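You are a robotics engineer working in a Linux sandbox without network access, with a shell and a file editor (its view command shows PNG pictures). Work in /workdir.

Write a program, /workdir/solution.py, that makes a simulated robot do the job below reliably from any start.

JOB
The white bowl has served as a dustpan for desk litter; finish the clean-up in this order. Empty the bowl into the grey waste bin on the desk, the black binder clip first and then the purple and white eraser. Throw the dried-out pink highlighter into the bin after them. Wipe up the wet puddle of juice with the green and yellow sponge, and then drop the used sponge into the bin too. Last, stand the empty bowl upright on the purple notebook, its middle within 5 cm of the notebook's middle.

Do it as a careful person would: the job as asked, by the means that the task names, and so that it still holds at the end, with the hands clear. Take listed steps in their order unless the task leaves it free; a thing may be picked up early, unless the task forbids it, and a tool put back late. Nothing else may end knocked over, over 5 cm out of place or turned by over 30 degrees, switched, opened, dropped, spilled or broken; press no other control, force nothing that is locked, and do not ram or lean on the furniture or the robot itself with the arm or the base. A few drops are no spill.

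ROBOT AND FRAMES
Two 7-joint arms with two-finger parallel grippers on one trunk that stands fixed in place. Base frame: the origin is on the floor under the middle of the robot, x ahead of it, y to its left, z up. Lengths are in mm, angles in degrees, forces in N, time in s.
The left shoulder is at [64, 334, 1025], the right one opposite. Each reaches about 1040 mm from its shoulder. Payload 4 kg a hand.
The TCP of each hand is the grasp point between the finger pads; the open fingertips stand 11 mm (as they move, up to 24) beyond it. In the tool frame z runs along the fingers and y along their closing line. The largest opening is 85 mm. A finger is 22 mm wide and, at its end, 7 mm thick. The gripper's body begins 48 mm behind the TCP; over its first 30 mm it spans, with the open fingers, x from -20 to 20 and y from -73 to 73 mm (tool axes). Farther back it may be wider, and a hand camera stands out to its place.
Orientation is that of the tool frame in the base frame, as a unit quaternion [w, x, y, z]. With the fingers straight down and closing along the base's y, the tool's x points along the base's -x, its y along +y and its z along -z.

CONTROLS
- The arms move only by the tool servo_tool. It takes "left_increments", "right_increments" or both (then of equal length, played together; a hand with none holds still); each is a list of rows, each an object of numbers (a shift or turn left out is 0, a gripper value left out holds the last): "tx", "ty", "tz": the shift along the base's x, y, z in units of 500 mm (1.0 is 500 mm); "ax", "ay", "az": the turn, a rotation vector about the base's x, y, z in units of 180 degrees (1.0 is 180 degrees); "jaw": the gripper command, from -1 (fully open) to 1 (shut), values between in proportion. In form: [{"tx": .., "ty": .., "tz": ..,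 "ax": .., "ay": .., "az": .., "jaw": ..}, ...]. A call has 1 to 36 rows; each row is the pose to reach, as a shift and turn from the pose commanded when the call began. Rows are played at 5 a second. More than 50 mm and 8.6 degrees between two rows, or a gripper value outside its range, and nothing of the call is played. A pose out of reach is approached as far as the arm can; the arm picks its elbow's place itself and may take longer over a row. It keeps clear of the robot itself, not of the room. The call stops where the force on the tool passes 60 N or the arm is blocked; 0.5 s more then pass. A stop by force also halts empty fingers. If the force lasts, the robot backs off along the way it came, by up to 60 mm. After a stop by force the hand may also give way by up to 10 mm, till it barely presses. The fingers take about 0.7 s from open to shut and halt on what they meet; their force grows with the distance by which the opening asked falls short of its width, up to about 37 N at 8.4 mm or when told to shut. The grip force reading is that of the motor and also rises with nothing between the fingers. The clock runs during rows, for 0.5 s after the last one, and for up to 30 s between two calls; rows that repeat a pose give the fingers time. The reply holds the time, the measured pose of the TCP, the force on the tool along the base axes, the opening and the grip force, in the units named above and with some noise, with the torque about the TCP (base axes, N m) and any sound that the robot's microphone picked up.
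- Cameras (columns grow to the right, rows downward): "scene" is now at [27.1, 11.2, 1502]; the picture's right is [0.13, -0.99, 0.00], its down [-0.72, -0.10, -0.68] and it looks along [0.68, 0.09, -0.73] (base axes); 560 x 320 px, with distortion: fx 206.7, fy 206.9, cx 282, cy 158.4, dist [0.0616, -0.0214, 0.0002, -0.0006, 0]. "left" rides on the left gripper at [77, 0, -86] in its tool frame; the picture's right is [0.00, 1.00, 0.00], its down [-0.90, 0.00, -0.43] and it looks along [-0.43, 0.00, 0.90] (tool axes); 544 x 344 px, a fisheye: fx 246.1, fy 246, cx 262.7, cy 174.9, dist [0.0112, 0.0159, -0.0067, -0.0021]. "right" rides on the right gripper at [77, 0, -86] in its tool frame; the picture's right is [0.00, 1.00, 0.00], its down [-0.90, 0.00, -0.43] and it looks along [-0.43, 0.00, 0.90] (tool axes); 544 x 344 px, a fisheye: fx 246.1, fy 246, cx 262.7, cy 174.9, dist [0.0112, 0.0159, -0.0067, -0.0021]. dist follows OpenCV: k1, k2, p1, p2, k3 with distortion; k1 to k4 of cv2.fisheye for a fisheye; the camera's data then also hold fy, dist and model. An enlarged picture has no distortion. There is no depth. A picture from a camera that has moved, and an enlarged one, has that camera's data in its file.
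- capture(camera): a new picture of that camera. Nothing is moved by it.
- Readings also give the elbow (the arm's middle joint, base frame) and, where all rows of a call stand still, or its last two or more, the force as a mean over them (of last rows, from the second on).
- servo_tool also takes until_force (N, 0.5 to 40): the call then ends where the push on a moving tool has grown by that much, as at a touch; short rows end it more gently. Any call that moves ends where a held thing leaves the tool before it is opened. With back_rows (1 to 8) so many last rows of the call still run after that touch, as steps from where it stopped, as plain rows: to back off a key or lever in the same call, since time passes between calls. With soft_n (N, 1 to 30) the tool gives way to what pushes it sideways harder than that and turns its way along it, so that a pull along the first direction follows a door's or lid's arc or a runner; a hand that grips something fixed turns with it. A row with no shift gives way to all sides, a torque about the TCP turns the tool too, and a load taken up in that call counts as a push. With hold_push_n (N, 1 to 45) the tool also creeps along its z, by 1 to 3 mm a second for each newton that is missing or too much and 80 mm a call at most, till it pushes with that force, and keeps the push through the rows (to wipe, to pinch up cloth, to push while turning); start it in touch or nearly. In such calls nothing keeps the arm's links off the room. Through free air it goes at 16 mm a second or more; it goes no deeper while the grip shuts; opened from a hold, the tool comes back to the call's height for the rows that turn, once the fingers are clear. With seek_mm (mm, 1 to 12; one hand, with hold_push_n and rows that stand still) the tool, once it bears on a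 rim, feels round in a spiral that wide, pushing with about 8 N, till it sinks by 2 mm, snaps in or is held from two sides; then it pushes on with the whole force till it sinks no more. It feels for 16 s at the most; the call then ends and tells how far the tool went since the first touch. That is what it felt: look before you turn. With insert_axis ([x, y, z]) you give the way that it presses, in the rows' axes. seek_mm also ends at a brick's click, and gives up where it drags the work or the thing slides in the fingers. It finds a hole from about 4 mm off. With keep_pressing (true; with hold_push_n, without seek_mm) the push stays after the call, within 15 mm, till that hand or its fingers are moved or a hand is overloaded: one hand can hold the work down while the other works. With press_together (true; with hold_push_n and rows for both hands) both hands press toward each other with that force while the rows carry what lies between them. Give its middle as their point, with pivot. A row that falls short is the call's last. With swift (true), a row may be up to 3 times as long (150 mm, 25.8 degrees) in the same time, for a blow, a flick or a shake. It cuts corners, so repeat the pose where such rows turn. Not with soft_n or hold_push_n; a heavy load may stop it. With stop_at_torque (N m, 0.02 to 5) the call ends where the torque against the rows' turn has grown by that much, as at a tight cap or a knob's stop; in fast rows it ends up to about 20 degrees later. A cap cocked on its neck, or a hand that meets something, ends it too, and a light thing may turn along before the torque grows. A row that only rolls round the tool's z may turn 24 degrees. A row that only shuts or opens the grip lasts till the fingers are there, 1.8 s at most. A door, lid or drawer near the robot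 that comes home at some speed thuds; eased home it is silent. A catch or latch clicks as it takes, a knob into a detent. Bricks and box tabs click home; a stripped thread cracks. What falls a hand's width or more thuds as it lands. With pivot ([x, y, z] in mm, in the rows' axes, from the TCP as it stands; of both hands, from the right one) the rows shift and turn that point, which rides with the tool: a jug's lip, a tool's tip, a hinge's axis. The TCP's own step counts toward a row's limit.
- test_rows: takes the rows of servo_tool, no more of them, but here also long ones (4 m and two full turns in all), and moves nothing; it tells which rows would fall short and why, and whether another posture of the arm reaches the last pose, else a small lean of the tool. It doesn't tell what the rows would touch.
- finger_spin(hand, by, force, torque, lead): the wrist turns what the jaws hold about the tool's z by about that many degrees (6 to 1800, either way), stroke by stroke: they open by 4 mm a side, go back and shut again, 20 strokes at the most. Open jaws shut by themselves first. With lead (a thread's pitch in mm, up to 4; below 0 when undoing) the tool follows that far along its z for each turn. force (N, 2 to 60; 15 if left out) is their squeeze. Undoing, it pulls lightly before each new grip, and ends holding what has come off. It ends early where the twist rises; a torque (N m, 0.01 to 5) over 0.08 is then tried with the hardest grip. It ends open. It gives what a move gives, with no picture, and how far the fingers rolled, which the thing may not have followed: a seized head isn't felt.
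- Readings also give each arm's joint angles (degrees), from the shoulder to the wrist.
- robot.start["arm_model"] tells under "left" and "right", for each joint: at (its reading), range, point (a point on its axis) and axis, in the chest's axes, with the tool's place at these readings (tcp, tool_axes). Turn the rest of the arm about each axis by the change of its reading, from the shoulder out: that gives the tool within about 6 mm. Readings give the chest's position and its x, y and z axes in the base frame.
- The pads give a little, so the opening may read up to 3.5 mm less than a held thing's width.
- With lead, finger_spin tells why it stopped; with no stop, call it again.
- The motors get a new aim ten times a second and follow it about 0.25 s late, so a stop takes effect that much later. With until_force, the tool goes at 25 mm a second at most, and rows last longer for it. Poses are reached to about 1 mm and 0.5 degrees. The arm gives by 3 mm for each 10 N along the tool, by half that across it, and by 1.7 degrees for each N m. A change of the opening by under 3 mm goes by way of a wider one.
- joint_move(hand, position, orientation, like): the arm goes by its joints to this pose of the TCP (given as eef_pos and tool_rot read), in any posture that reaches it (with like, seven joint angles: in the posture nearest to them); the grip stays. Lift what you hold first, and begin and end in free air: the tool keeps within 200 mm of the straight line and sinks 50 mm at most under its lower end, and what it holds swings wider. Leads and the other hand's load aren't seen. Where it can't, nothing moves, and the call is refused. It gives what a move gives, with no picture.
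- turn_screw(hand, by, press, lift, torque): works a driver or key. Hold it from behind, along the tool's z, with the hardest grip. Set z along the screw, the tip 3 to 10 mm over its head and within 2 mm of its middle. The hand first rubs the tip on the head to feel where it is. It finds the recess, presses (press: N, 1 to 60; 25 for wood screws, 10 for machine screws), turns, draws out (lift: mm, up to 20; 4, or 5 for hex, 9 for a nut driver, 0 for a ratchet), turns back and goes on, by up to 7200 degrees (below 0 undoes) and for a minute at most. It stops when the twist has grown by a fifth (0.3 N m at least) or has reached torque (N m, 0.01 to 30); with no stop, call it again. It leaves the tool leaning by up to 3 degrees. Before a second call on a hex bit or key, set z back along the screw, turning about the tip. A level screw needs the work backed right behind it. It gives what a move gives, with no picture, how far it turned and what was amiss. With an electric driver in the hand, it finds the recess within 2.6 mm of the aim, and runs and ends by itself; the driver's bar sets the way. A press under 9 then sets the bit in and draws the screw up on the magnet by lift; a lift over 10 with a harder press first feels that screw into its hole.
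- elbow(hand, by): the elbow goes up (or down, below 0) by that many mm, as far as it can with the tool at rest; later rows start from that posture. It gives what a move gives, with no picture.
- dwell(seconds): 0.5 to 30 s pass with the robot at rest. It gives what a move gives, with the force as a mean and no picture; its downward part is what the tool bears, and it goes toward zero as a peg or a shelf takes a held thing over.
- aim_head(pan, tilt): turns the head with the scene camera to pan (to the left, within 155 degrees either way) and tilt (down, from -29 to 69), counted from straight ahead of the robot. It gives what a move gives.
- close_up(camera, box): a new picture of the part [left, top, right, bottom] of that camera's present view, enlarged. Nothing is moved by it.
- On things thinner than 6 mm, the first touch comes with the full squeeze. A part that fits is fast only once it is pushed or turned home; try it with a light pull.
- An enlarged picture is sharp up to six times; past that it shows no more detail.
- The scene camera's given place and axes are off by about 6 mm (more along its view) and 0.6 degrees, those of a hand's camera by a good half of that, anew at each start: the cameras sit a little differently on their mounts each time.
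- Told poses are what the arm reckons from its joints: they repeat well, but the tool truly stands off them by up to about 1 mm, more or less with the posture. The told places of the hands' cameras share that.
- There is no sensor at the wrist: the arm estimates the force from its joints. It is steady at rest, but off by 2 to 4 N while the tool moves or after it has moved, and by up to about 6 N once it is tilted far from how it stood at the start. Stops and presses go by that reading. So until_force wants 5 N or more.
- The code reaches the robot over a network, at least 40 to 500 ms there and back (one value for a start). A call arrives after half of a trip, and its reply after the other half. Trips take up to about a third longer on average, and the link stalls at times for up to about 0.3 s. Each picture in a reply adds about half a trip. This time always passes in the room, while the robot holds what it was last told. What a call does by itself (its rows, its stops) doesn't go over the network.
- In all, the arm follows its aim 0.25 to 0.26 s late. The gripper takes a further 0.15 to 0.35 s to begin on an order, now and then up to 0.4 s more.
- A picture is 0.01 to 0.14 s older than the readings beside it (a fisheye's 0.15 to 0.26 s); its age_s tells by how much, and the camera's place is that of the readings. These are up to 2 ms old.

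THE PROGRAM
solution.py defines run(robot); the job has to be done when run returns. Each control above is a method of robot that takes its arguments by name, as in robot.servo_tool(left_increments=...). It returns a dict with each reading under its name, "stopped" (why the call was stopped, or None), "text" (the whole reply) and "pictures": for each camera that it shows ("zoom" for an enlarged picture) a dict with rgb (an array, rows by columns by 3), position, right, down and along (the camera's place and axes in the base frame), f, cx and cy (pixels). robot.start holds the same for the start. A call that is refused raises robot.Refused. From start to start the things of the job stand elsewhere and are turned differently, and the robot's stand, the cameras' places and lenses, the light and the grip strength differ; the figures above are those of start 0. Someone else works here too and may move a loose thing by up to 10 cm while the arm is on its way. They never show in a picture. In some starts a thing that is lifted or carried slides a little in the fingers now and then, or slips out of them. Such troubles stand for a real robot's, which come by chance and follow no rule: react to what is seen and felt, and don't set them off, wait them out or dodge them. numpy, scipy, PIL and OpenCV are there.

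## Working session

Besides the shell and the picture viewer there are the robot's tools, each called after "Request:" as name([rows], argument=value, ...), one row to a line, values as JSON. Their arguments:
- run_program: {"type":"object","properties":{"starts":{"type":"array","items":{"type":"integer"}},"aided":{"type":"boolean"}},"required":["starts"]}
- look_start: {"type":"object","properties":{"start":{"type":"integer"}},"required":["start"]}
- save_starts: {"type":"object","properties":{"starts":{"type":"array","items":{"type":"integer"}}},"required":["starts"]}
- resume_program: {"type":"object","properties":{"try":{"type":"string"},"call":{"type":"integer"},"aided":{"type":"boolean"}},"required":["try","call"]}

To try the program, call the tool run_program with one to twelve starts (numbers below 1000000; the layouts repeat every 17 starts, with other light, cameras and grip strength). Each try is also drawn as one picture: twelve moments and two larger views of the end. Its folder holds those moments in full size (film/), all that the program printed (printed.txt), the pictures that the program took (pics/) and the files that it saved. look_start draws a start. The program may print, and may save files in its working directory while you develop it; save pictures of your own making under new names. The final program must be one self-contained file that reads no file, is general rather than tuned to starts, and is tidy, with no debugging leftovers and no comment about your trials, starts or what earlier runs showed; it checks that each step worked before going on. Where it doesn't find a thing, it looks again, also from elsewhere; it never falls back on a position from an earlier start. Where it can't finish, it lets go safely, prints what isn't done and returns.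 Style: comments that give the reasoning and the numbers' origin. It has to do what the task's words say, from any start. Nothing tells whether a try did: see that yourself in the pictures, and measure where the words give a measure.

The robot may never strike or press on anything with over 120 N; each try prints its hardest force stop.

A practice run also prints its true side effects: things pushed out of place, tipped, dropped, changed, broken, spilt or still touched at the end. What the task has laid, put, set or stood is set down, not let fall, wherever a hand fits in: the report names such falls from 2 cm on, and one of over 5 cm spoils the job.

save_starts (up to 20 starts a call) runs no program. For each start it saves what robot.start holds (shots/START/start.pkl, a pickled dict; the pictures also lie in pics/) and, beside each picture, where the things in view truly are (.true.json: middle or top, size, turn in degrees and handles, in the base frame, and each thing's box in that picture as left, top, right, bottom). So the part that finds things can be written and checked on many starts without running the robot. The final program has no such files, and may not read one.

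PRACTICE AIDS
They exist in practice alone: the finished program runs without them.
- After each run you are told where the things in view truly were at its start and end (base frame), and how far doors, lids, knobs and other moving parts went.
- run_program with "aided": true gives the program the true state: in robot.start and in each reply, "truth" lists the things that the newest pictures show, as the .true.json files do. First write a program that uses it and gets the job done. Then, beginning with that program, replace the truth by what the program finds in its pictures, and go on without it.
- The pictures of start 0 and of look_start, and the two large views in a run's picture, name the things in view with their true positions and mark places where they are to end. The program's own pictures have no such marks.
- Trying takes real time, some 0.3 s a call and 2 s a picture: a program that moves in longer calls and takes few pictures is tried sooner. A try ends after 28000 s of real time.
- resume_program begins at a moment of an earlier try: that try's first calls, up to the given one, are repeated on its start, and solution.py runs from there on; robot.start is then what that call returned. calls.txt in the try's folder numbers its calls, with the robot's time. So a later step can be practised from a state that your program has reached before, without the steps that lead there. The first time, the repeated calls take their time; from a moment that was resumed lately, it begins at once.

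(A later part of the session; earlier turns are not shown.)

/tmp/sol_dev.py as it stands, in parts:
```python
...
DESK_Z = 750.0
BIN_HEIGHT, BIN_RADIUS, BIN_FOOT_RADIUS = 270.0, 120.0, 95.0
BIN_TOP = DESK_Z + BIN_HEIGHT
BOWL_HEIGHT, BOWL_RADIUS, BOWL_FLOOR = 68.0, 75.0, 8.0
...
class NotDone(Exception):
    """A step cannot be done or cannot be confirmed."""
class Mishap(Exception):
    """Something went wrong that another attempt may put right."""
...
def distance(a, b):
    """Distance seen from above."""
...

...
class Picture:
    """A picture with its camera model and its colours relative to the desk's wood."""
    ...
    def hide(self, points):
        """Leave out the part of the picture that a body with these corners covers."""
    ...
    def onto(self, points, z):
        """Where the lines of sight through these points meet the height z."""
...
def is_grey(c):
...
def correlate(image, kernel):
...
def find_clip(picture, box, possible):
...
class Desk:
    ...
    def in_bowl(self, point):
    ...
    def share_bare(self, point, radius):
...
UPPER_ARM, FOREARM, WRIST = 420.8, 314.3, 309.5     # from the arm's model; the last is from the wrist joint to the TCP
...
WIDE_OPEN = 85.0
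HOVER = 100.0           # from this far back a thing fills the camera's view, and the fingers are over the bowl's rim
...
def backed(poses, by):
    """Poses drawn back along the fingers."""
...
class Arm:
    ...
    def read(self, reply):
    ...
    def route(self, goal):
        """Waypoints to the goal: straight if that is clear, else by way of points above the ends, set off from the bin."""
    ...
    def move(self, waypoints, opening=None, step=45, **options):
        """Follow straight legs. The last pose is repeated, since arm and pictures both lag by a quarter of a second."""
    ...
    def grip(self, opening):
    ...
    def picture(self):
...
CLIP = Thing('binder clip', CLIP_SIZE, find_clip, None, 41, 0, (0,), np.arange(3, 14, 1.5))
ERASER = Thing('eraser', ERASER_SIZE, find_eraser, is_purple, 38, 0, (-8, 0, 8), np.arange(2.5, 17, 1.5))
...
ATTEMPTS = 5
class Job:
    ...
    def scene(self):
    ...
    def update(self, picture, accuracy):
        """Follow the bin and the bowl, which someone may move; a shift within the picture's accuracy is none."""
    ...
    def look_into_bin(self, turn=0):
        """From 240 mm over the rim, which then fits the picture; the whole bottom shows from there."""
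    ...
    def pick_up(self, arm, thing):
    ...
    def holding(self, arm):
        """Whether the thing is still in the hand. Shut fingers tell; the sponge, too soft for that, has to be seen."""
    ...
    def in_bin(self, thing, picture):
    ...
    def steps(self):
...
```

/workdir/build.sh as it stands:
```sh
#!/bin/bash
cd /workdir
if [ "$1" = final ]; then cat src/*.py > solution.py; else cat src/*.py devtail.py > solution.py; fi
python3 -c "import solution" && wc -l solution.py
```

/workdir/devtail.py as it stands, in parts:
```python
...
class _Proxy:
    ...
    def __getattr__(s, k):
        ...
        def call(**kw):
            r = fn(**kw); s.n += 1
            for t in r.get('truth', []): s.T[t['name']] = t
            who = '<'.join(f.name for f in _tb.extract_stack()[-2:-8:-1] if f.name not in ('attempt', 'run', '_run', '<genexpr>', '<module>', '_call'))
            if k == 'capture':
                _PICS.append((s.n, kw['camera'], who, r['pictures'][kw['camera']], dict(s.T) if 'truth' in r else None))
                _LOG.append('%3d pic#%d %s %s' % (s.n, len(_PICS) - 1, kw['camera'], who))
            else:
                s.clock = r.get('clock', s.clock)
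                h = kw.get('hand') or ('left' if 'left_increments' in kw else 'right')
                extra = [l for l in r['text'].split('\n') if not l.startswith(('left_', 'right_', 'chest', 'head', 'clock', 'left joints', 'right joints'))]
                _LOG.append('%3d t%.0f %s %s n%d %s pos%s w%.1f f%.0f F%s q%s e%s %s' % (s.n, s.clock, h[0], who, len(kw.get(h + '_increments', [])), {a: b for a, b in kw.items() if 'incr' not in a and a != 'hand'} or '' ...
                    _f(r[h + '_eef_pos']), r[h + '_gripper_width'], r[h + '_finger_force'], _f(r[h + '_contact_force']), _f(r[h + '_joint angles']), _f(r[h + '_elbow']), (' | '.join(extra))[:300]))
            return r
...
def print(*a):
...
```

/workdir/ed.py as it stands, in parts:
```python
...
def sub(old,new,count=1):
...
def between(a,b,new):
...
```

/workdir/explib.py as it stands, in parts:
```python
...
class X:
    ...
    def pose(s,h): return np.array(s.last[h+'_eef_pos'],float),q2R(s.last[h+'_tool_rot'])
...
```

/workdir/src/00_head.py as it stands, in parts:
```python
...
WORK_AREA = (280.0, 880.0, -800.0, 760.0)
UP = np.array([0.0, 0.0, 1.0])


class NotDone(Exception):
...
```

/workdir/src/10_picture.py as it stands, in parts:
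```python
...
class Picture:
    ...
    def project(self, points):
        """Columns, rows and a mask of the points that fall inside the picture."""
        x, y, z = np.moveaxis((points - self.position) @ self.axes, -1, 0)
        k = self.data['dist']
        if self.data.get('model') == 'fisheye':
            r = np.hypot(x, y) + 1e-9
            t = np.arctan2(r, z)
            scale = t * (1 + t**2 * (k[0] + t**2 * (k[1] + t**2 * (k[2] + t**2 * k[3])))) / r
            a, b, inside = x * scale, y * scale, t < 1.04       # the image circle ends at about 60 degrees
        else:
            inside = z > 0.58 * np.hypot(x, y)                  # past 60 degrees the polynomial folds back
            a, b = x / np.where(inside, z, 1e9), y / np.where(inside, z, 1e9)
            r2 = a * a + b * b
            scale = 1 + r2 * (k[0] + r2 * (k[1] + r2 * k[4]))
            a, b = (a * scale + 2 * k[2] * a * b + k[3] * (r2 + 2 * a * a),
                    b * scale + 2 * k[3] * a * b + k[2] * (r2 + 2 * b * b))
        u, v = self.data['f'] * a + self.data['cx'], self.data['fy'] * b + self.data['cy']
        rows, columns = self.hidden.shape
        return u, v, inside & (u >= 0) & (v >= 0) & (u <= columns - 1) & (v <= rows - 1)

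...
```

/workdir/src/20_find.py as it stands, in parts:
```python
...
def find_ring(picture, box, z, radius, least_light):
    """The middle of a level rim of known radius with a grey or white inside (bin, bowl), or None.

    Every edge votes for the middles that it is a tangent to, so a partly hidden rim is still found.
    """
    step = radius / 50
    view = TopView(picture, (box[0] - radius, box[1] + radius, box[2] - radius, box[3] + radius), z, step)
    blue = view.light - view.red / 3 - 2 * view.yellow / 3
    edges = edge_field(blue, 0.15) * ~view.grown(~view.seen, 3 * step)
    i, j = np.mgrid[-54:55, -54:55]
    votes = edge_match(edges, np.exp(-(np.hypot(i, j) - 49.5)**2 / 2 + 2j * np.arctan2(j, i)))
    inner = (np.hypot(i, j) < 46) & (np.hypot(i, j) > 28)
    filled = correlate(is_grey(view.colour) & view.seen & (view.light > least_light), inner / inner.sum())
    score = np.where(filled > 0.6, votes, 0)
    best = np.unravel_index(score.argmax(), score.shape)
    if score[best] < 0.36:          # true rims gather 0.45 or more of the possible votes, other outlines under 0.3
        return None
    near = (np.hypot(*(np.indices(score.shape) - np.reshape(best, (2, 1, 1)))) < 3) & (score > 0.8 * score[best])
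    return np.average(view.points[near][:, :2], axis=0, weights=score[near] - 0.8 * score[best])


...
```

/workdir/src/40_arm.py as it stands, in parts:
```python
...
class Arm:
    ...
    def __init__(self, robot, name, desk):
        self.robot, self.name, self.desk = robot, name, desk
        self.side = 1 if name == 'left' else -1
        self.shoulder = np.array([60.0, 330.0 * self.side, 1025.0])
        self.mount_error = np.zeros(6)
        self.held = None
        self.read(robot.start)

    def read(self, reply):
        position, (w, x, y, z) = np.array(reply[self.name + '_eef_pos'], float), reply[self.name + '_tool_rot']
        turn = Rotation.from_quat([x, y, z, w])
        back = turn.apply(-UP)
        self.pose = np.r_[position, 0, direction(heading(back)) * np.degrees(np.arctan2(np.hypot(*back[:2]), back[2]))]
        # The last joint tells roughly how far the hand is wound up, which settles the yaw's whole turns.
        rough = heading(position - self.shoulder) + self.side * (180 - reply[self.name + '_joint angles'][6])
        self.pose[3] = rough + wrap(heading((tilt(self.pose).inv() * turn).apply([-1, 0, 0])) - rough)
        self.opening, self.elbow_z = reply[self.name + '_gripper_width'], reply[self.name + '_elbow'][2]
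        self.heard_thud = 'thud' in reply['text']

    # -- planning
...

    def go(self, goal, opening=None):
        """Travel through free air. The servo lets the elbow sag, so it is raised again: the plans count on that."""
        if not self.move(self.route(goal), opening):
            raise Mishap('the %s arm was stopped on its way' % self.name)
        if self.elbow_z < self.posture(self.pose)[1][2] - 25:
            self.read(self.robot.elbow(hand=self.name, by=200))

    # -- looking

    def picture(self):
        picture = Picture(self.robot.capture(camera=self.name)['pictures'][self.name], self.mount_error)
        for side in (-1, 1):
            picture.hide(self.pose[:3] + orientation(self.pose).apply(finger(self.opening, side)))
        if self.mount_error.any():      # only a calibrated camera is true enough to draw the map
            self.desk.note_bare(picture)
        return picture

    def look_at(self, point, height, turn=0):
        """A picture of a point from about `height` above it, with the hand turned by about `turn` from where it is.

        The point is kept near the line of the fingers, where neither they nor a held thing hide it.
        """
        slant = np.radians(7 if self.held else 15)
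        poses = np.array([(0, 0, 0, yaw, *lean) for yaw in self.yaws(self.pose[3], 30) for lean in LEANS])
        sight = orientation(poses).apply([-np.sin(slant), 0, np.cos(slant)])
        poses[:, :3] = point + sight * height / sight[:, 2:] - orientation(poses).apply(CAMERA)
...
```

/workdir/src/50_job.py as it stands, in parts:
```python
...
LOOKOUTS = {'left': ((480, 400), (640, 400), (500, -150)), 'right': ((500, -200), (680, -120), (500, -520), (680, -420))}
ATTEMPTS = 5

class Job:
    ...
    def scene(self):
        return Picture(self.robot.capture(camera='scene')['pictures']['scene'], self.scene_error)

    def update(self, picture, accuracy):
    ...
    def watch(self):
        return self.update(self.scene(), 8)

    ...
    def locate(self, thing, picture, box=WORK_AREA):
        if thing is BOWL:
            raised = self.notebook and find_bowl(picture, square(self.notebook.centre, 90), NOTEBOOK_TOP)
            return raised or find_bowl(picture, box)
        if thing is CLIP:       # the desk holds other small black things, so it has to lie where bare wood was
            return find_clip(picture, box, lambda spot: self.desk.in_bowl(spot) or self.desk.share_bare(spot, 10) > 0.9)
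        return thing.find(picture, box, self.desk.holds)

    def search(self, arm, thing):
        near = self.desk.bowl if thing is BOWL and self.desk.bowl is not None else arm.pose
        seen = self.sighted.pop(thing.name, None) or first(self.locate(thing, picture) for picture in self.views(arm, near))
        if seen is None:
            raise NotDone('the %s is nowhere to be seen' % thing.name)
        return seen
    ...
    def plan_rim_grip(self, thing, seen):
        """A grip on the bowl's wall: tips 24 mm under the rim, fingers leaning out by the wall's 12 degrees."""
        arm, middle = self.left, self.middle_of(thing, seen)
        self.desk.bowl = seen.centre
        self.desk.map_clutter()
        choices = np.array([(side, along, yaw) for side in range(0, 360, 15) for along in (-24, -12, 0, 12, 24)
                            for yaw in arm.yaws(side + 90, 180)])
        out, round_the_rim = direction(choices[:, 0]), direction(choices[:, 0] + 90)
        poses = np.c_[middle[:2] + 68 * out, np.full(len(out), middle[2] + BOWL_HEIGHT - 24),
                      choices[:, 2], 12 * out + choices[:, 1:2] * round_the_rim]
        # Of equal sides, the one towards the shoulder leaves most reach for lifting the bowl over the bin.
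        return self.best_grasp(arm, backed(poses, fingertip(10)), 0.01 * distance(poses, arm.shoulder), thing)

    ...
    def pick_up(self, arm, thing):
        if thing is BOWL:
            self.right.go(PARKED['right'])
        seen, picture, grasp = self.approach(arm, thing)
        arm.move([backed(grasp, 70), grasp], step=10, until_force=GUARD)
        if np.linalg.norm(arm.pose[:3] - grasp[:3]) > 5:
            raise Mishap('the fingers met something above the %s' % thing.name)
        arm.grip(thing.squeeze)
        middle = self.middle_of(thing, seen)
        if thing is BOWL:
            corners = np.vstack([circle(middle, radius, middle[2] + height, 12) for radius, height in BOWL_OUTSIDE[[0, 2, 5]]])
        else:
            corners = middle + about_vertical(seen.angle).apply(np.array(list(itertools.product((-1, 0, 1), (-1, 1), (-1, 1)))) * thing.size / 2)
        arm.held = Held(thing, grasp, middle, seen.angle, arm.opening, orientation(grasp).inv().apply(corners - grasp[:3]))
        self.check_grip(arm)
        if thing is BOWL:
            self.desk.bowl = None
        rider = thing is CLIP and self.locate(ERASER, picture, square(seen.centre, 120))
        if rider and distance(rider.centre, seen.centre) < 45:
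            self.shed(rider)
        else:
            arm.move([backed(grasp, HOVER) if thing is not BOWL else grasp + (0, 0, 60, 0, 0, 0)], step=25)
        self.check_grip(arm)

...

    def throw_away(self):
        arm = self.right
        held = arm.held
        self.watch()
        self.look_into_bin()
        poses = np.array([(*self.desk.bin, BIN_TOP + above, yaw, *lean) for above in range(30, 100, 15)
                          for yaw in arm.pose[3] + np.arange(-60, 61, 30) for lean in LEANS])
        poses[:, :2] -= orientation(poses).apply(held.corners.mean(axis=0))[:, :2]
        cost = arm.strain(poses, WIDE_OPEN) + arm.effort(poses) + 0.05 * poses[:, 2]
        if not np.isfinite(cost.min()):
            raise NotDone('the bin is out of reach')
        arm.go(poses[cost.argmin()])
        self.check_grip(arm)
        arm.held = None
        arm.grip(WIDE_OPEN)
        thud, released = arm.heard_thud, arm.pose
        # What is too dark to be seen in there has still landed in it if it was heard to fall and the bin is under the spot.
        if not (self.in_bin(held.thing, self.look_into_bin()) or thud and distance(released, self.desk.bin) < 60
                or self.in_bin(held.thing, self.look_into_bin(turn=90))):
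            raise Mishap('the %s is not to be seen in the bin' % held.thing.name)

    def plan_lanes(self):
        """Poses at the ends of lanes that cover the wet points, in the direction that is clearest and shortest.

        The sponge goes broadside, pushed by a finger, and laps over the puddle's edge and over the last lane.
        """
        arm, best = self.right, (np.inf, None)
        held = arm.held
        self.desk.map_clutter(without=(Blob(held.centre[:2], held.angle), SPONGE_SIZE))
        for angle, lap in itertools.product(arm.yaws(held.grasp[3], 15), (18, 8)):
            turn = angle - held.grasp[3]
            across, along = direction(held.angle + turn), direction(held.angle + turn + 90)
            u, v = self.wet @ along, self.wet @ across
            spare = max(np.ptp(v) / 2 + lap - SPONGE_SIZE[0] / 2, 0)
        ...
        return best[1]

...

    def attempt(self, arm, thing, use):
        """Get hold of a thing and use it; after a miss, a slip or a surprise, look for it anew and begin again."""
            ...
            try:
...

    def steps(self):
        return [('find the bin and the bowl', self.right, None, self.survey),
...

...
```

```bash
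cd /workdir && cat ed.py && cat t8.py && cat dev.py && cat > /tmp/e1.py <<'EOF'
from ed import *
sub("""            inside = z > 0.58 * np.hypot(x, y)                  # past 60 degrees the polynomial folds back
            a, b = x / np.where(inside, z, 1e9), y / np.where(inside, z, 1e9)
""", """            least = 0.58 * np.hypot(x, y) + 1e-9                # past 60 degrees the polynomial folds back
            a, b, inside = x / np.maximum(z, least), y / np.maximum(z, least), z > least
""")
sub("""    filled = correlate(is_grey(view.colour) & view.seen & (view.light > least_light), inner / inner.sum())
    score = np.where(filled > 0.6, votes, 0)
""", """    grey = correlate(is_grey(view.colour) & view.seen & (view.light > least_light), inner)
    score = np.where(grey > 0.6 * correlate(view.seen, inner) + 1, votes, 0)
""")
sub("""        self.opening, self.elbow_z = reply[self.name + '_gripper_width'], reply[self.name + '_elbow'][2]
""", """        self.opening, self.elbow = reply[self.name + '_gripper_width'], np.array(reply[self.name + '_elbow'])
""")
sub("""        if not self.move(self.route(goal), opening):
            raise Mishap('the %s arm was stopped on its way' % self.name)
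        if self.elbow_z < self.posture""", """        self.move(self.route(goal), opening)
        if np.linalg.norm(self.pose[:3] - goal[:3]) > 12:
            raise Mishap('the %s arm was stopped on its way' % self.name)
        if self.elbow[2] < self.posture""")
sub("""    # -- looking

""", """    # -- looking

    def hide_in(self, picture):
        \"\"\"Leave the arm out of another camera's picture: its white, round links would pass for the bin or the bowl.\"\"\"
        joints = [self.shoulder, self.elbow, backed(self.pose, WRIST)[:3], backed(self.pose, 30)[:3]]
        for start, end, radius in zip(joints, joints[1:], (65, 55, 45)):
            stations = np.linspace(start, end, 7)
            for k in range(6):
                picture.hide((stations[k:k + 2, None] + radius * CUBE).reshape(-1, 3))

""")
sub("""UP = np.array([0.0, 0.0, 1.0])
""", """UP = np.array([0.0, 0.0, 1.0])
CUBE = np.array(list(itertools.product((-1, 1), repeat=3)))
""")
sub("""        return Picture(self.robot.capture(camera='scene')['pictures']['scene'], self.scene_error)
""", """        picture = Picture(self.robot.capture(camera='scene')['pictures']['scene'], self.scene_error)
        for arm in (self.left, self.right):
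            arm.hide_in(picture)
        return picture
""")
sub("return self.update(self.scene(), 8)", "return self.update(self.scene(), 15)")
sub("""tips 24 mm under the rim, fingers leaning out by the wall's 12 degrees.\"\"\"""", """fingers leaning out by its 20 degrees, tips 31 mm deep. Shallower, the bowl droops and slides.\"\"\"""")
sub("""middle[:2] + 68 * out, np.full(len(out), middle[2] + BOWL_HEIGHT - 24),
                      choices[:, 2], 12 * out""", """middle[:2] + 64 * out, np.full(len(out), middle[2] + BOWL_HEIGHT - 31),
                      choices[:, 2], 20 * out""")
sub("""_PICS.append((s.n, kw['camera'], who, r['pictures'][kw['camera']], dict(s.T) if 'truth' in r else None))""",
    """_PICS.append((s.n, kw['camera'], who, r['pictures'][kw['camera']], {a: b for a, b in r.items() if a != 'pictures'}))""")
EOF
python3 /tmp/e1.py; PYTHONPATH=. python3 /tmp/e1.py; ./build.sh; python3 t8.py
```

```text
import glob
def sub(old,new,count=1):
    hits=[f for f in glob.glob('/workdir/src/*.py')+['/workdir/devtail.py'] if old in open(f).read()]
    assert len(hits)==1,(hits,old[:80])
    s=open(hits[0]).read(); assert count==0 or s.count(old)==count,(s.count(old),old[:80])
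    open(hits[0],'w').write(s.replace(old,new))
def between(a,b,new):
    hits=[f for f in glob.glob('/workdir/src/*.py') if a in open(f).read()]
    assert len(hits)==1,(hits,a)
    s=open(hits[0]).read(); assert s.count(a)==1,a; i=s.index(a); j=s.index(b,i+1) if b else len(s)
    open(hits[0],'w').write(s[:i]+new+s[j:])
from dev import *
import time,types
S=lib(); S.SIDES=(-90,-45,0,45,90); np.set_printoptions(precision=0,suppress=True,linewidth=220)
def f(a): return None if a is None else ' '.join('%.0f'%x for x in a)
for s,st,T in starts():
    if s>16: break
    J=S.Job(types.SimpleNamespace(start=st)); d=J.desk
    d.bin=np.array(T['waste bin']['centre'][:2]); d.bowl=np.array(T['cereal bowl']['centre'][:2])
    for c in('left','right','scene'): d.note_bare(S.Picture(st['pictures'][c]))
    o=f'{s} pose {f(J.left.pose[3:])} {f(J.right.pose[3:])}'
    J.right.pose[3]=-180
    t=T['binder clip']; clip=S.Blob(np.array(t['centre'][:2])-15*S.direction(t['yaw']+90),t['yaw']+90)
    t=T.get('highlighter'); hl=S.Blob(np.array(t['centre'][:2]),t['yaw'])
    sp=S.find_sponge(S.Picture(st['pictures']['right']),S.WORK_AREA,lambda p:True)
    er=S.Blob(d.bowl+3,clip.angle+90)
    bw=S.Blob(d.bowl,0.,points=np.array([[0,0,816.]]))
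    print(o)
    for th,b in((S.CLIP,clip),(S.ERASER,er),(S.HIGHLIGHTER,hl),(S.SPONGE,sp),(S.BOWL,bw)):
        if b is None: continue
        t0=time.time(); arm=J.left if th is S.BOWL else J.right
        g=(J.plan_rim_grip if th is S.BOWL else J.plan_pinch)(th,b)
        if g is None: print('   ',th.name,None); continue
        gaps=np.min([arm.gaps(S.backed(g,k)[None],th.opening,th is not S.BOWL)[0] for k in(0,30,65,100)],axis=0)
        if th in (S.ERASER,) and gaps[2]>20: continue
        print('   ',th.name[:6],f(np.r_[g[:2]-b.centre,g[2:]]),'| gaps',f(gaps),'%.1fs'%(time.time()-t0))
import glob,pickle,json,numpy as np,cv2
def lib():
    import types; m=types.ModuleType('sol')
    src=''.join(open(f).read() for f in sorted(glob.glob('/workdir/src/*.py')))
    open('/tmp/sol_dev.py','w').write(src)
    exec(compile(src,'/tmp/sol_dev.py','exec'),m.__dict__); return m
def starts():
    from tools_truth import truth
    for d in sorted(glob.glob('shots/*'),key=lambda s:int(s.split('/')[1])):
        s=int(d.split('/')[1]); yield s,pickle.load(open(d+'/start.pkl','rb')),truth(s)
def collected():
    for f in sorted(glob.glob('runs/007_*/data.pkl')):
        yield f.split('/')[1][9:],[e for e in pickle.load(open(f,'rb')) if e[0]!='log']
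1237 solution.py
0 pose -0 0 0 -0 0 0
    binder 1 -2 788 -192 4 -6 | gaps 2 inf 60 48 0.1s
    highli 0 0 778 -270 0 0 | gaps 4 14 68 -8 0.4s
    sponge 0 0 781 -240 0 0 | gaps 19 210 377 -8 0.0s
    bowl -63 36 811 60 -17 10 | gaps 30 inf 42 76 0.0s
1 pose 0 0 0 0 0 0
    binder -2 -1 788 -264 -6 -4 | gaps 2 inf 230 53 0.1s
    highli 0 0 778 -270 0 0 | gaps 4 122 54 12 0.4s
    sponge 0 0 781 -262 0 0 | gaps 19 77 290 -8 0.0s
    bowl -19 70 811 15 -5 19 | gaps 30 inf 51 120 0.0s
2 pose -0 0 0 -0 0 -0
    binder -1 2 788 -180 -3 6 | gaps 2 inf 75 59 0.1s
    highli -2 -1 778 -146 -6 -4 | gaps 2 32 25 52 0.4s
    sponge 0 0 781 -209 0 0 | gaps 19 174 331 28 0.0s
    bowl -51 51 811 45 -14 14 | gaps 30 inf 60 98 0.0s
3 pose 0 0 0 -0 -0 0
    binder -2 -1 788 -269 -6 -4 | gaps 2 inf 97 45 0.1s
    highli 0 0 778 -270 0 0 | gaps 4 34 85 56 0.4s
    sponge 0 0 781 -94 0 0 | gaps 19 65 312 28 0.0s
    bowl -63 36 811 60 -17 10 | gaps 30 inf 59 87 0.0s
4 pose -0 0 0 0 -0 0
    binder 2 1 788 -270 6 3 | gaps 2 inf 76 29 0.1s
    highli 13 -1 779 -174 4 -6 | gaps 2 13 25 17 0.4s
    sponge 0 0 781 -270 0 0 | gaps 19 41 233 -12 0.0s
    bowl -63 36 811 60 -17 10 | gaps 30 inf 50 79 0.0s
5 pose -0 0 0 0 0 0
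    binder 2 1 788 -99 6 3 | gaps 2 inf 24 29 0.1s
    highli 0 0 778 -270 0 0 | gaps 4 31 60 -8 0.4s
    sponge 0 0 781 -198 0 0 | gaps 19 121 330 28 0.0s
    bowl -63 36 811 60 -17 10 | gaps 30 inf 62 69 0.0s
6 pose -0 0 0 0 0 0
    binder 1 2 788 -244 4 6 | gaps 2 inf 80 28 0.1s
    highli 0 0 778 -91 0 0 | gaps 4 16 118 135 0.5s
    sponge 0 0 781 -198 0 0 | gaps 19 219 421 33 0.0s
    bowl -63 36 811 60 -17 10 | gaps 30 inf 25 76 0.0s
7 pose 0 0 0 0 0 0
    binder -1 2 789 -211 -3 6 | gaps 2 inf 28 36 0.1s
    highli 3 0 779 -270 7 0 | gaps 3 12 88 -4 0.5s
    sponge -2 3 781 -148 -7 12 | gaps 7 160 308 4 0.0s
    bowl -63 36 811 60 -17 10 | gaps 30 inf 38 70 0.0s
8 pose 0 0 0 0 0 0
    binder -2 -1 788 -93 -6 -4 | gaps 2 inf 51 48 0.1s
    highli 0 0 778 -253 0 0 | gaps 4 25 113 12 0.5s
    sponge 0 0 781 -192 0 0 | gaps 19 86 308 103 0.0s
    bowl -63 36 811 60 -17 10 | gaps 30 inf 61 88 0.0s
9 pose -0 -0 0 0 0 -0
    binder -1 2 788 -187 -3 6 | gaps 2 inf 34 50 0.1s
    highli 3 -41 780 -270 7 -12 | gaps 2 9 193 4 0.5s
    sponge 2 1 781 -102 6 3 | gaps 14 33 177 9 0.0s
    bowl -70 19 811 75 -19 5 | gaps 30 inf 57 20 0.0s
10 pose 0 0 0 0 0 0
    binder 2 -1 788 -171 6 -4 | gaps 2 inf 113 38 0.1s
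    highli 0 36 778 -270 0 0 | gaps 4 25 82 12 0.4s
    sponge 0 0 781 -270 0 0 | gaps 19 150 370 -4 0.0s
    bowl -63 36 811 60 -17 10 | gaps 30 inf 50 90 0.0s
11 pose 0 0 -0 -0 0 0
    binder 2 1 788 -270 6 3 | gaps 2 inf 76 27 0.1s
    highli 37 -8 778 -193 7 0 | gaps 2 8 21 25 0.5s
    sponge -2 1 781 -116 -6 3 | gaps 13 38 237 -4 0.0s
    bowl -63 36 811 60 -17 10 | gaps 30 inf 50 23 0.0s
12 pose 0 0 0 -0 0 0
    binder 1 -2 788 -173 4 -6 | gaps 2 inf 108 41 0.1s
    highli 3 -36 779 -270 7 0 | gaps 3 7 142 6 0.5s
    sponge 0 0 781 -93 0 0 | gaps 19 65 303 -12 0.0s
    bowl -63 36 811 60 -17 10 | gaps 30 inf 34 74 0.0s
13 pose 0 0 0 0 0 0
    binder 2 1 788 -270 6 3 | gaps 2 inf 126 28 0.1s
    highli -38 -7 778 -169 -7 0 | gaps 2 7 41 70 0.5s
    sponge 0 0 781 -107 0 0 | gaps 19 155 426 -9 0.0s
    bowl -63 36 811 60 -17 10 | gaps 30 inf 71 23 0.0s
14 pose 0 -0 -0 0 0 0
    binder 2 -1 788 -145 6 -4 | gaps 2 inf 60 34 0.1s
    highli 0 36 778 -270 0 0 | gaps 4 25 38 12 0.5s
    sponge 0 0 781 -210 0 0 | gaps 19 243 422 28 0.0s
    bowl -63 36 811 60 -17 10 | gaps 30 inf 63 83 0.0s
15 pose 0 0 0 -0 0 0
    binder 2 1 788 -269 6 3 | gaps 2 inf 59 29 0.1s
    highli 5 -39 782 -270 12 -7 | gaps 2 5 181 38 0.5s
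    sponge 0 0 781 -189 0 0 | gaps 19 232 384 -11 0.0s
    bowl -70 19 811 75 -19 5 | gaps 30 inf 49 69 0.0s
16 pose -0 0 0 -0 -0 0
    binder -2 -1 788 -263 -6 -4 | gaps 2 inf 107 38 0.1s
    highli 12 -1 778 -185 0 0 | gaps 4 25 28 33 0.5s
    sponge 0 0 781 -146 0 0 | gaps 19 222 432 -9 0.0s
    bowl -63 36 811 60 -17 10 | gaps 30 inf 56 85 0.0sTraceback (most recent call last):
  File "/tmp/e1.py", line 2, in <module>
    sub("""            inside = z > 0.58 * np.hypot(x, y)                  # past 60 degrees the polynomial folds back
    ~~~^^^^^^^^^^^^^^^^^^^^^^^^^^^^^^^^^^^^^^^^^^^^^^^^^^^^^^^^^^^^^^^^^^^^^^^^^^^^^^^^^^^^^^^^^^^^^^^^^^^^^^^^^^^^^^^
                a, b = x / np.where(inside, z, 1e9), y / np.where(inside, z, 1e9)
                ^^^^^^^^^^^^^^^^^^^^^^^^^^^^^^^^^^^^^^^^^^^^^^^^^^^^^^^^^^^^^^^^^
    """, """            least = 0.58 * np.hypot(x, y) + 1e-9                # past 60 degrees the polynomial folds back
    ^^^^^^^^^^^^^^^^^^^^^^^^^^^^^^^^^^^^^^^^^^^^^^^^^^^^^^^^^^^^^^^^^^^^^^^^^^^^^^^^^^^^^^^^^^^^^^^^^^^^^^^^^^^^^^^^^^^
                a, b, inside = x / np.maximum(z, least), y / np.maximum(z, least), z > least
                ^^^^^^^^^^^^^^^^^^^^^^^^^^^^^^^^^^^^^^^^^^^^^^^^^^^^^^^^^^^^^^^^^^^^^^^^^^^^
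    """)
    ^^^^
  File "/workdir/ed.py", line 4, in sub
    assert len(hits)==1,(hits,old[:80])
           ^^^^^^^^^^^^
AssertionError: ([], '            inside = z > 0.58 * np.hypot(x, y)                  # past 60 degree')
```

```bash
cd /workdir && cat > /tmp/e2.py <<'EOF'
from ed import *
sub("""        self.heard_thud = 'thud' in reply['text']
""", """        self.heard_thud |= 'thud' in reply['text']
""")
sub("""        self.held = None
        self.read(robot.start)
""", """        self.held = None
        self.heard_thud = False         # since the last grip
        self.read(robot.start)
""")
sub("""        arm.grip(thing.squeeze)
        middle""", """        arm.grip(thing.squeeze)
        arm.heard_thud = False
        middle""")
between("""        arm.grip(WIDE_OPEN)
        thud, released""", "    def plan_lanes", """        arm.grip(WIDE_OPEN)
        if not self.landed_in_bin(held.thing):
            raise Mishap('the %s is not to be seen in the bin' % held.thing.name)

""")
sub("""    def throw_away(self):
""", """    def landed_in_bin(self, thing):
        \"\"\"What is too dark to be seen in there has still landed in it if it was heard to fall and the bin was under the hand.\"\"\"
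        spot = self.right.pose
        return (self.in_bin(thing, self.look_into_bin())
                or self.right.heard_thud and distance(spot, self.desk.bin) < BIN_FOOT_RADIUS
                or self.in_bin(thing, self.look_into_bin(turn=90)))

    def throw_away(self):
""")
between("    def attempt(self, arm, thing, use):", "    def steps(self):", '''    def recover(self, arm):
        """After a mishap, draw the hand back from the desk; tells whether what it held has slipped into the bin."""
        lost = arm.held and not self.holding(arm) and arm.held.thing
        if lost:
            arm.held = None
        if arm.pose[2] < DESK_Z + HOVER:
            arm.move([backed(arm.pose, HOVER)], lost.opening if lost else None, step=20)
        return lost and arm is self.right and arm.pose[2] > BIN_TOP and self.landed_in_bin(lost)

    def attempt(self, arm, thing, use):
        """Get hold of a thing and use it; after a miss, a slip or a surprise, look for it anew and begin again."""
        reason = None
        for _ in range(ATTEMPTS):
            try:
                if reason and self.recover(arm) and use == self.throw_away:
                    return None
                if thing and not arm.held:
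                    self.pick_up(arm, thing)
                return use()
            except Mishap as mishap:
                reason = str(mishap)
                print('Trying again:', reason)
        raise NotDone(reason)

''')
sub("ATTEMPTS = 5", "ATTEMPTS = 6")
sub("""        if thing is CLIP:       # the desk holds other small black things, so it has to lie where bare wood was
            return find_clip(picture, box, lambda spot: self.desk.in_bowl(spot) or self.desk.share_bare(spot, 10) > 0.9)
        return thing.find(picture, box, self.desk.holds)
""", """        if thing is CLIP:       # the desk holds other small black things, so it has to lie where bare wood was
            seen = find_clip(picture, box, lambda spot: self.desk.in_bowl(spot) or self.desk.share_bare(spot, 10) > 0.9)
        else:
            seen = thing.find(picture, box, self.desk.holds)
        if seen and thing in (CLIP, ERASER) and not self.desk.in_bowl(seen.centre):     # it lies lower than was assumed
            z = DESK_Z + thing.size[2] / 2
            return seen._replace(centre=picture.onto(np.r_[seen.centre, z + BOWL_FLOOR], z)[:2])
        return seen
""")
EOF
PYTHONPATH=. python3 /tmp/e2.py; ./build.sh
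```

```text
1253 solution.py
```

Request:
run_program(starts=[221,223,226,227,228,229,231,233])

```text
start 221: the program ran to its end; ended at 267 s after 138 calls; force stops 0; side effects: none; picture: runs/014_start221/film.png
truly, at the start (base frame, mm): binder clip middle [494.0, -123.0, 766.0], turned -102.0 degrees; waste bin middle [525.0, 100.0, 885.0], turned -90.0 degrees; eraser middle [506.0, -130.0, 770.0], turned -103.0 degrees; highlighter middle [640.0, -130.0, 758.0], turned -90.0 degrees; sponge middle [476.0, -508.0, 766.0]; cereal bowl middle [494.0, -128.0, 784.0], turned 168.0 degrees; notebook middle [550.0, 412.0, 756.0], turned 160.0 degrees
truly, at the end (base frame, mm): waste bin middle [525.0, 100.0, 885.0], turned -90.0 degrees; cereal bowl middle [547.0, 411.0, 797.0], turned -117.0 degrees; notebook middle [550.0, 412.0, 756.0], turned 160.0 degrees; left tempo fader middle [452.0, -808.0, 791.0], slid to 18.0 (shut 0.0, open 36.0); left play key middle [435.0, -832.0, 787.0], slid to -0.0 (shut 0.0, open 2.0)
truly, parts that move: tape stop key slides from 0 (shut) to 2 (open) mm: -0 at the start, -0 to -0 on the way, -0 at the end; tape rewind key slides from 0 (shut) to 2 (open) mm: -0 at the start, -0 to -0 on the way, -0 at the end; tape play key slides from 0 (shut) to 2 (open) mm: -0 at the start, -0 to -0 on the way, -0 at the end; speed switch slides from 0 (shut) to 30 (open) mm: 0 at the start, 0 to 0 on the way, 0 at the end; tape recorder lid turns from 0 (shut) to 100 (open) degrees: -0 at the start, -0 to -0 on the way, -0 at the end; tape record key slides from 0 (shut) to 2 (open) mm: -0 at the start, -0 to -0 on the way, -0 at the end; platter turns from 0 (shut) to 360 (open) degrees: -0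 at the start, -0 to -0 on the way, -0 at the end; top desk drawers desk drawer slides from 0 (shut) to 385 (open) mm: 0 at the start, 0 to 0 on the way, 0 at the end
Trying again: the highlighter is not in the hand
Trying again: the bowl was in the way
steps done 7 clock 266.6 cpu 10

start 223: the program ran to its end; ended at 218 s after 121 calls; force stops 0; side effects: none; picture: runs/014_start223/film.png
truly, at the start (base frame, mm): binder clip middle [462.0, -244.0, 766.0], turned 90.0 degrees; waste bin middle [525.0, 50.0, 885.0], turned -90.0 degrees; eraser middle [450.0, -239.0, 770.0], turned 89.0 degrees; highlighter middle [606.0, -138.0, 758.0], turned 34.0 degrees; sponge middle [608.0, -564.0, 766.0]; cereal bowl middle [462.0, -239.0, 784.0], turned 0.0 degrees; notebook middle [517.0, 408.0, 756.0], turned -128.0 degrees
truly, at the end (base frame, mm): waste bin middle [525.0, 50.0, 885.0], turned -90.0 degrees; sponge middle [572.0, 7.0, 800.0]; cereal bowl middle [517.0, 406.0, 797.0], turned 74.0 degrees; notebook middle [517.0, 408.0, 756.0], turned -128.0 degrees
truly, parts that move: tape stop key slides from 0 (shut) to 2 (open) mm: -0 at the start, -0 to -0 on the way, -0 at the end; tape rewind key slides from 0 (shut) to 2 (open) mm: -0 at the start, -0 to -0 on the way, -0 at the end; speed switch slides from 0 (shut) to 30 (open) mm: 0 at the start, 0 to 0 on the way, 0 at the end; tape play key slides from 0 (shut) to 2 (open) mm: -0 at the start, -0 to -0 on the way, -0 at the end; tape record key slides from 0 (shut) to 2 (open) mm: -0 at the start, -0 to -0 on the way, -0 at the end; record player start key slides from 0 (shut) to 2 (open) mm: -0 at the start, -0 to -0 on the way, -0 at the end; platter turns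 from 0 (shut) to 360 (open) degrees: -0 at the start, -0 to -0 on the way, -0 at the end; record player volume knob turns from -140 (shut) to 140 (open) degrees: -140 at the start, -140 to -140 on the way, -140 at the end
steps done 7 clock 218.1 cpu 9

start 226: the program ran to its end; ended at 200 s after 114 calls; force stops 0; side effects: none; picture: runs/014_start226/film.png
truly, at the start (base frame, mm): binder clip middle [459.0, -143.0, 766.0], turned -9.0 degrees; waste bin middle [520.0, 89.0, 885.0], turned -4.0 degrees; eraser middle [466.0, -131.0, 770.0], turned -10.0 degrees; highlighter middle [640.0, -130.0, 758.0], turned -90.0 degrees; sponge middle [435.0, -429.0, 766.0]; cereal bowl middle [464.0, -143.0, 784.0], turned -99.0 degrees; notebook middle [483.0, 407.0, 756.0], turned 92.0 degrees
truly, at the end (base frame, mm): waste bin middle [520.0, 89.0, 885.0], turned -4.0 degrees; cereal bowl middle [484.0, 406.0, 797.0], turned -24.0 degrees; notebook middle [483.0, 407.0, 756.0], turned 92.0 degrees; left tempo fader middle [452.0, -808.0, 791.0], slid to 18.0 (shut 0.0, open 36.0); left play key middle [435.0, -832.0, 787.0], slid to -0.0 (shut 0.0, open 2.0)
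truly, parts that move: tape stop key slides from 0 (shut) to 2 (open) mm: -0 at the start, -0 to -0 on the way, -0 at the end; tape rewind key slides from 0 (shut) to 2 (open) mm: -0 at the start, -0 to -0 on the way, -0 at the end; speed switch slides from 0 (shut) to 30 (open) mm: 0 at the start, 0 to 0 on the way, 0 at the end; tape play key slides from 0 (shut) to 2 (open) mm: -0 at the start, -0 to -0 on the way, -0 at the end; tape record key slides from 0 (shut) to 2 (open) mm: -0 at the start, -0 to -0 on the way, -0 at the end; tape recorder lid turns from 0 (shut) to 100 (open) degrees: -0 at the start, -0 to -0 on the way, -0 at the end; platter turns from 0 (shut) to 360 (open) degrees: -0 at the start, -0 to -0 on the way, -0 at the end; record player start key slides from 0 (shut) to 2 (open) mm: -0 at the start, -0 to -0 on the way, -0 at the end
steps done 7 clock 200.2 cpu 8

start 227: the program ran to its end; ended at 296 s after 136 calls; force stops 0; side effects: none; picture: runs/014_start227/film.png
truly, at the start (base frame, mm): binder clip middle [596.0, -149.0, 766.0], turned 26.0 degrees; waste bin middle [537.0, 136.0, 885.0], turned 78.0 degrees; eraser middle [595.0, -136.0, 770.0], turned 25.0 degrees; highlighter middle [454.0, -185.0, 758.0], turned -91.0 degrees; sponge middle [485.0, -526.0, 766.0]; cereal bowl middle [600.0, -146.0, 784.0], turned -64.0 degrees; notebook middle [581.0, 415.0, 756.0], turned -163.0 degrees
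truly, at the end (base frame, mm): waste bin middle [537.0, 136.0, 885.0], turned 78.0 degrees; cereal bowl middle [572.0, 418.0, 797.0], turned 85.0 degrees; notebook middle [581.0, 415.0, 756.0], turned -163.0 degrees
truly, parts that move: tape stop key slides from 0 (shut) to 2 (open) mm: -0 at the start, -0 to -0 on the way, -0 at the end; tape rewind key slides from 0 (shut) to 2 (open) mm: -0 at the start, -0 to -0 on the way, -0 at the end; tape recorder lid turns from 0 (shut) to 100 (open) degrees: -0 at the start, -0 to -0 on the way, -0 at the end; platter turns from 0 (shut) to 360 (open) degrees: -0 at the start, -0 to -0 on the way, -0 at the end; speed switch slides from 0 (shut) to 30 (open) mm: 0 at the start, 0 to 0 on the way, 0 at the end; tape play key slides from 0 (shut) to 2 (open) mm: -0 at the start, -0 to -0 on the way, -0 at the end; tape record key slides from 0 (shut) to 2 (open) mm: -0 at the start, -0 to -0 on the way, -0 at the end; record player start key slides from 0 (shut) to 2 (open) mm: -0 at the start, -0 to -0 on the way, -0 at the end
steps done 7 clock 295.9 cpu 9

start 228: the program ran to its end; ended at 254 s after 155 calls; force stops 0; side effects: notebook tipped; notebook on the floor; notebook was pushed out of place; bin was pushed out of place; picture: runs/014_start228/film.png
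truly, at the start (base frame, mm): binder clip middle [506.0, -141.0, 766.0], turned 59.0 degrees; waste bin middle [525.0, 100.0, 885.0], turned -90.0 degrees; eraser middle [498.0, -130.0, 770.0], turned 58.0 degrees; highlighter middle [640.0, -130.0, 758.0], turned -90.0 degrees; sponge middle [611.0, -496.0, 766.0]; cereal bowl middle [508.0, -136.0, 784.0], turned -31.0 degrees; notebook middle [564.0, 368.0, 756.0], turned 5.0 degrees
truly, at the end (base frame, mm): binder clip middle [592.0, -689.0, 761.0], turned 9.0 degrees; waste bin middle [512.0, 550.0, 885.0], turned -122.0 degrees; eraser middle [675.0, -659.0, 764.0], turned -65.0 degrees; highlighter middle [756.0, -651.0, 759.0], turned 80.0 degrees; sponge middle [581.0, -641.0, 770.0]; cereal bowl middle [511.0, -135.0, 784.0], turned -28.0 degrees; notebook middle [587.0, 685.0, 6.0], turned 5.0 degrees; left tempo fader middle [452.0, -808.0, 791.0], slid to 18.0 (shut 0.0, open 36.0); left play key middle [435.0, -832.0, 787.0], slid to -0.0 (shut 0.0, open 2.0)
truly, parts that move: tape recorder lid turns from 0 (shut) to 100 (open) degrees: -0 at the start, -0 to -0 on the way, -0 at the end; tape stop key slides from 0 (shut) to 2 (open) mm: -0 at the start, -0 to -0 on the way, -0 at the end; tape rewind key slides from 0 (shut) to 2 (open) mm: -0 at the start, -0 to -0 on the way, -0 at the end; tape play key slides from 0 (shut) to 2 (open) mm: -0 at the start, -0 to -0 on the way, -0 at the end; speed switch slides from 0 (shut) to 30 (open) mm: 0 at the start, 0 to 0 on the way, 0 at the end; tape record key slides from 0 (shut) to 2 (open) mm: -0 at the start, -0 to -0 on the way, -0 at the end; record player volume knob turns from -140 (shut) to 140 (open) degrees: -140 at the start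, -140 to -140 on the way, -140 at the end; left jog wheel turns from 0 (shut) to 360 (open) degrees: -0 at the start, -0 to -0 on the way, -0 at the end
Trying again: the bowl did not touch the notebook
Trying again: the bowl did not touch the notebook
Trying again: the bowl did not touch the notebook
Trying again: the bowl did not touch the notebook
Trying again: the bowl did not touch the notebook
Trying again: the bowl did not touch the notebook
Giving up: the bowl did not touch the notebook. Not done: stand the bowl on the notebook.
steps done 6 clock 254.0 cpu 9

start 229: the program ran to its end; ended at 203 s after 115 calls; force stops 0; side effects: none; picture: runs/014_start229/film.png
truly, at the start (base frame, mm): binder clip middle [464.0, -175.0, 766.0], turned 177.0 degrees; waste bin middle [480.0, 91.0, 885.0], turned 82.0 degrees; eraser middle [459.0, -187.0, 770.0], turned 176.0 degrees; highlighter middle [623.0, -183.0, 758.0], turned -73.0 degrees; sponge middle [453.0, -423.0, 766.0]; cereal bowl middle [459.0, -175.0, 784.0], turned 87.0 degrees; notebook middle [600.0, 489.0, 756.0], turned -112.0 degrees
truly, at the end (base frame, mm): waste bin middle [480.0, 91.0, 885.0], turned 82.0 degrees; cereal bowl middle [598.0, 489.0, 797.0], turned 157.0 degrees; notebook middle [600.0, 489.0, 756.0], turned -112.0 degrees; left tempo fader middle [452.0, -808.0, 791.0], slid to 18.0 (shut 0.0, open 36.0); left play key middle [435.0, -832.0, 787.0], slid to -0.0 (shut 0.0, open 2.0)
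truly, parts that move: tape stop key slides from 0 (shut) to 2 (open) mm: -0 at the start, -0 to -0 on the way, -0 at the end; tape rewind key slides from 0 (shut) to 2 (open) mm: -0 at the start, -0 to -0 on the way, -0 at the end; speed switch slides from 0 (shut) to 30 (open) mm: 0 at the start, 0 to 0 on the way, 0 at the end; tape play key slides from 0 (shut) to 2 (open) mm: -0 at the start, -0 to -0 on the way, -0 at the end; tape record key slides from 0 (shut) to 2 (open) mm: -0 at the start, -0 to -0 on the way, -0 at the end; tape recorder lid turns from 0 (shut) to 100 (open) degrees: -0 at the start, -0 to -0 on the way, -0 at the end; record player start key slides from 0 (shut) to 2 (open) mm: -0 at the start, -0 to -0 on the way, -0 at the end; platter turns from 0 (shut) to 360 (open) degrees: -0 at the start, -0 to -0 on the way, -0 at the end
Trying again: the eraser is not in the hand
steps done 7 clock 202.9 cpu 9

start 231: the program ran to its end; ended at 219 s after 123 calls; force stops 0; side effects: none; picture: runs/014_start231/film.png
truly, at the start (base frame, mm): binder clip middle [543.0, -155.0, 766.0], turned -81.0 degrees; waste bin middle [525.0, 126.0, 885.0], turned -95.0 degrees; eraser middle [556.0, -158.0, 770.0], turned -82.0 degrees; highlighter middle [690.0, -130.0, 758.0], turned -90.0 degrees; sponge middle [528.0, -465.0, 766.0]; cereal bowl middle [544.0, -160.0, 784.0], turned -171.0 degrees; notebook middle [574.0, 396.0, 756.0], turned 73.0 degrees
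truly, at the end (base frame, mm): waste bin middle [525.0, 126.0, 885.0], turned -95.0 degrees; sponge middle [542.0, 162.0, 801.0]; cereal bowl middle [572.0, 403.0, 797.0], turned -5.0 degrees; notebook middle [574.0, 396.0, 756.0], turned 73.0 degrees
truly, parts that move: tape stop key slides from 0 (shut) to 2 (open) mm: -0 at the start, -0 to -0 on the way, -0 at the end; tape rewind key slides from 0 (shut) to 2 (open) mm: -0 at the start, -0 to -0 on the way, -0 at the end; tape play key slides from 0 (shut) to 2 (open) mm: -0 at the start, -0 to -0 on the way, -0 at the end; speed switch slides from 0 (shut) to 30 (open) mm: 0 at the start, 0 to 0 on the way, 0 at the end; tape record key slides from 0 (shut) to 2 (open) mm: -0 at the start, -0 to -0 on the way, -0 at the end; tape recorder lid turns from 0 (shut) to 100 (open) degrees: -0 at the start, -0 to -0 on the way, -0 at the end; platter turns from 0 (shut) to 360 (open) degrees: -0 at the start, -0 to -0 on the way, -0 at the end; record player start key slides from 0 (shut) to 2 (open) mm: -0 at the start, -0 to -0 on the way, -0 at the end
steps done 7 clock 218.9 cpu 9

start 233: the program ran to its end; ended at 174 s after 89 calls; force stops 0; side effects: sponge was laid on the spill, not wiped over it; picture: runs/014_start233/film.png
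truly, at the start (base frame, mm): binder clip middle [517.0, -188.0, 766.0], turned -83.0 degrees; waste bin middle [487.0, 81.0, 885.0], turned -103.0 degrees; eraser middle [530.0, -191.0, 770.0], turned -84.0 degrees; highlighter middle [640.0, -180.0, 758.0], turned -90.0 degrees; sponge middle [469.0, -438.0, 766.0]; cereal bowl middle [518.0, -193.0, 784.0], turned -173.0 degrees; notebook middle [607.0, 408.0, 756.0], turned -161.0 degrees
truly, at the end (base frame, mm): binder clip middle [482.0, 126.0, 762.0], turned -91.0 degrees; waste bin middle [487.0, 81.0, 885.0], turned -103.0 degrees; eraser middle [508.0, 54.0, 760.0], turned 172.0 degrees; highlighter middle [661.0, -140.0, 758.0], turned -79.0 degrees; sponge middle [469.0, -438.0, 766.0]; cereal bowl middle [518.0, -193.0, 784.0], turned -173.0 degrees; notebook middle [607.0, 408.0, 756.0], turned -161.0 degrees
truly, parts that move: tape record key slides from 0 (shut) to 2 (open) mm: -0 at the start, -0 to -0 on the way, -0 at the end; tape recorder lid turns from 0 (shut) to 100 (open) degrees: -0 at the start, -0 to -0 on the way, -0 at the end; tape stop key slides from 0 (shut) to 2 (open) mm: -0 at the start, -0 to -0 on the way, -0 at the end; tape rewind key slides from 0 (shut) to 2 (open) mm: -0 at the start, -0 to -0 on the way, -0 at the end; tape play key slides from 0 (shut) to 2 (open) mm: -0 at the start, -0 to -0 on the way, -0 at the end; speed switch slides from 0 (shut) to 30 (open) mm: 0 at the start, 0 to 0 on the way, 0 at the end; platter turns from 0 (shut) to 360 (open) degrees: -0 at the start, -0 to -0 on the way, -0 at the end; top desk drawers desk drawer slides from 0 (shut) to 385 (open) mm: 0 at the start, 0 to 0 on the way, 0 at the end
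Trying again: the highlighter is not in the hand
Trying again: the highlighter is not in the hand
Trying again: the fingers met something above the highlighter
Trying again: the fingers met something above the highlighter
Trying again: the fingers met something above the highlighter
Trying again: the fingers met something above the highlighter
Giving up: the fingers met something above the highlighter. Not done: throw the highlighter into the bin; wipe up the juice; drop the sponge into the bin; stand the bowl on the notebook.
steps done 3 clock 173.7 cpu 13
```

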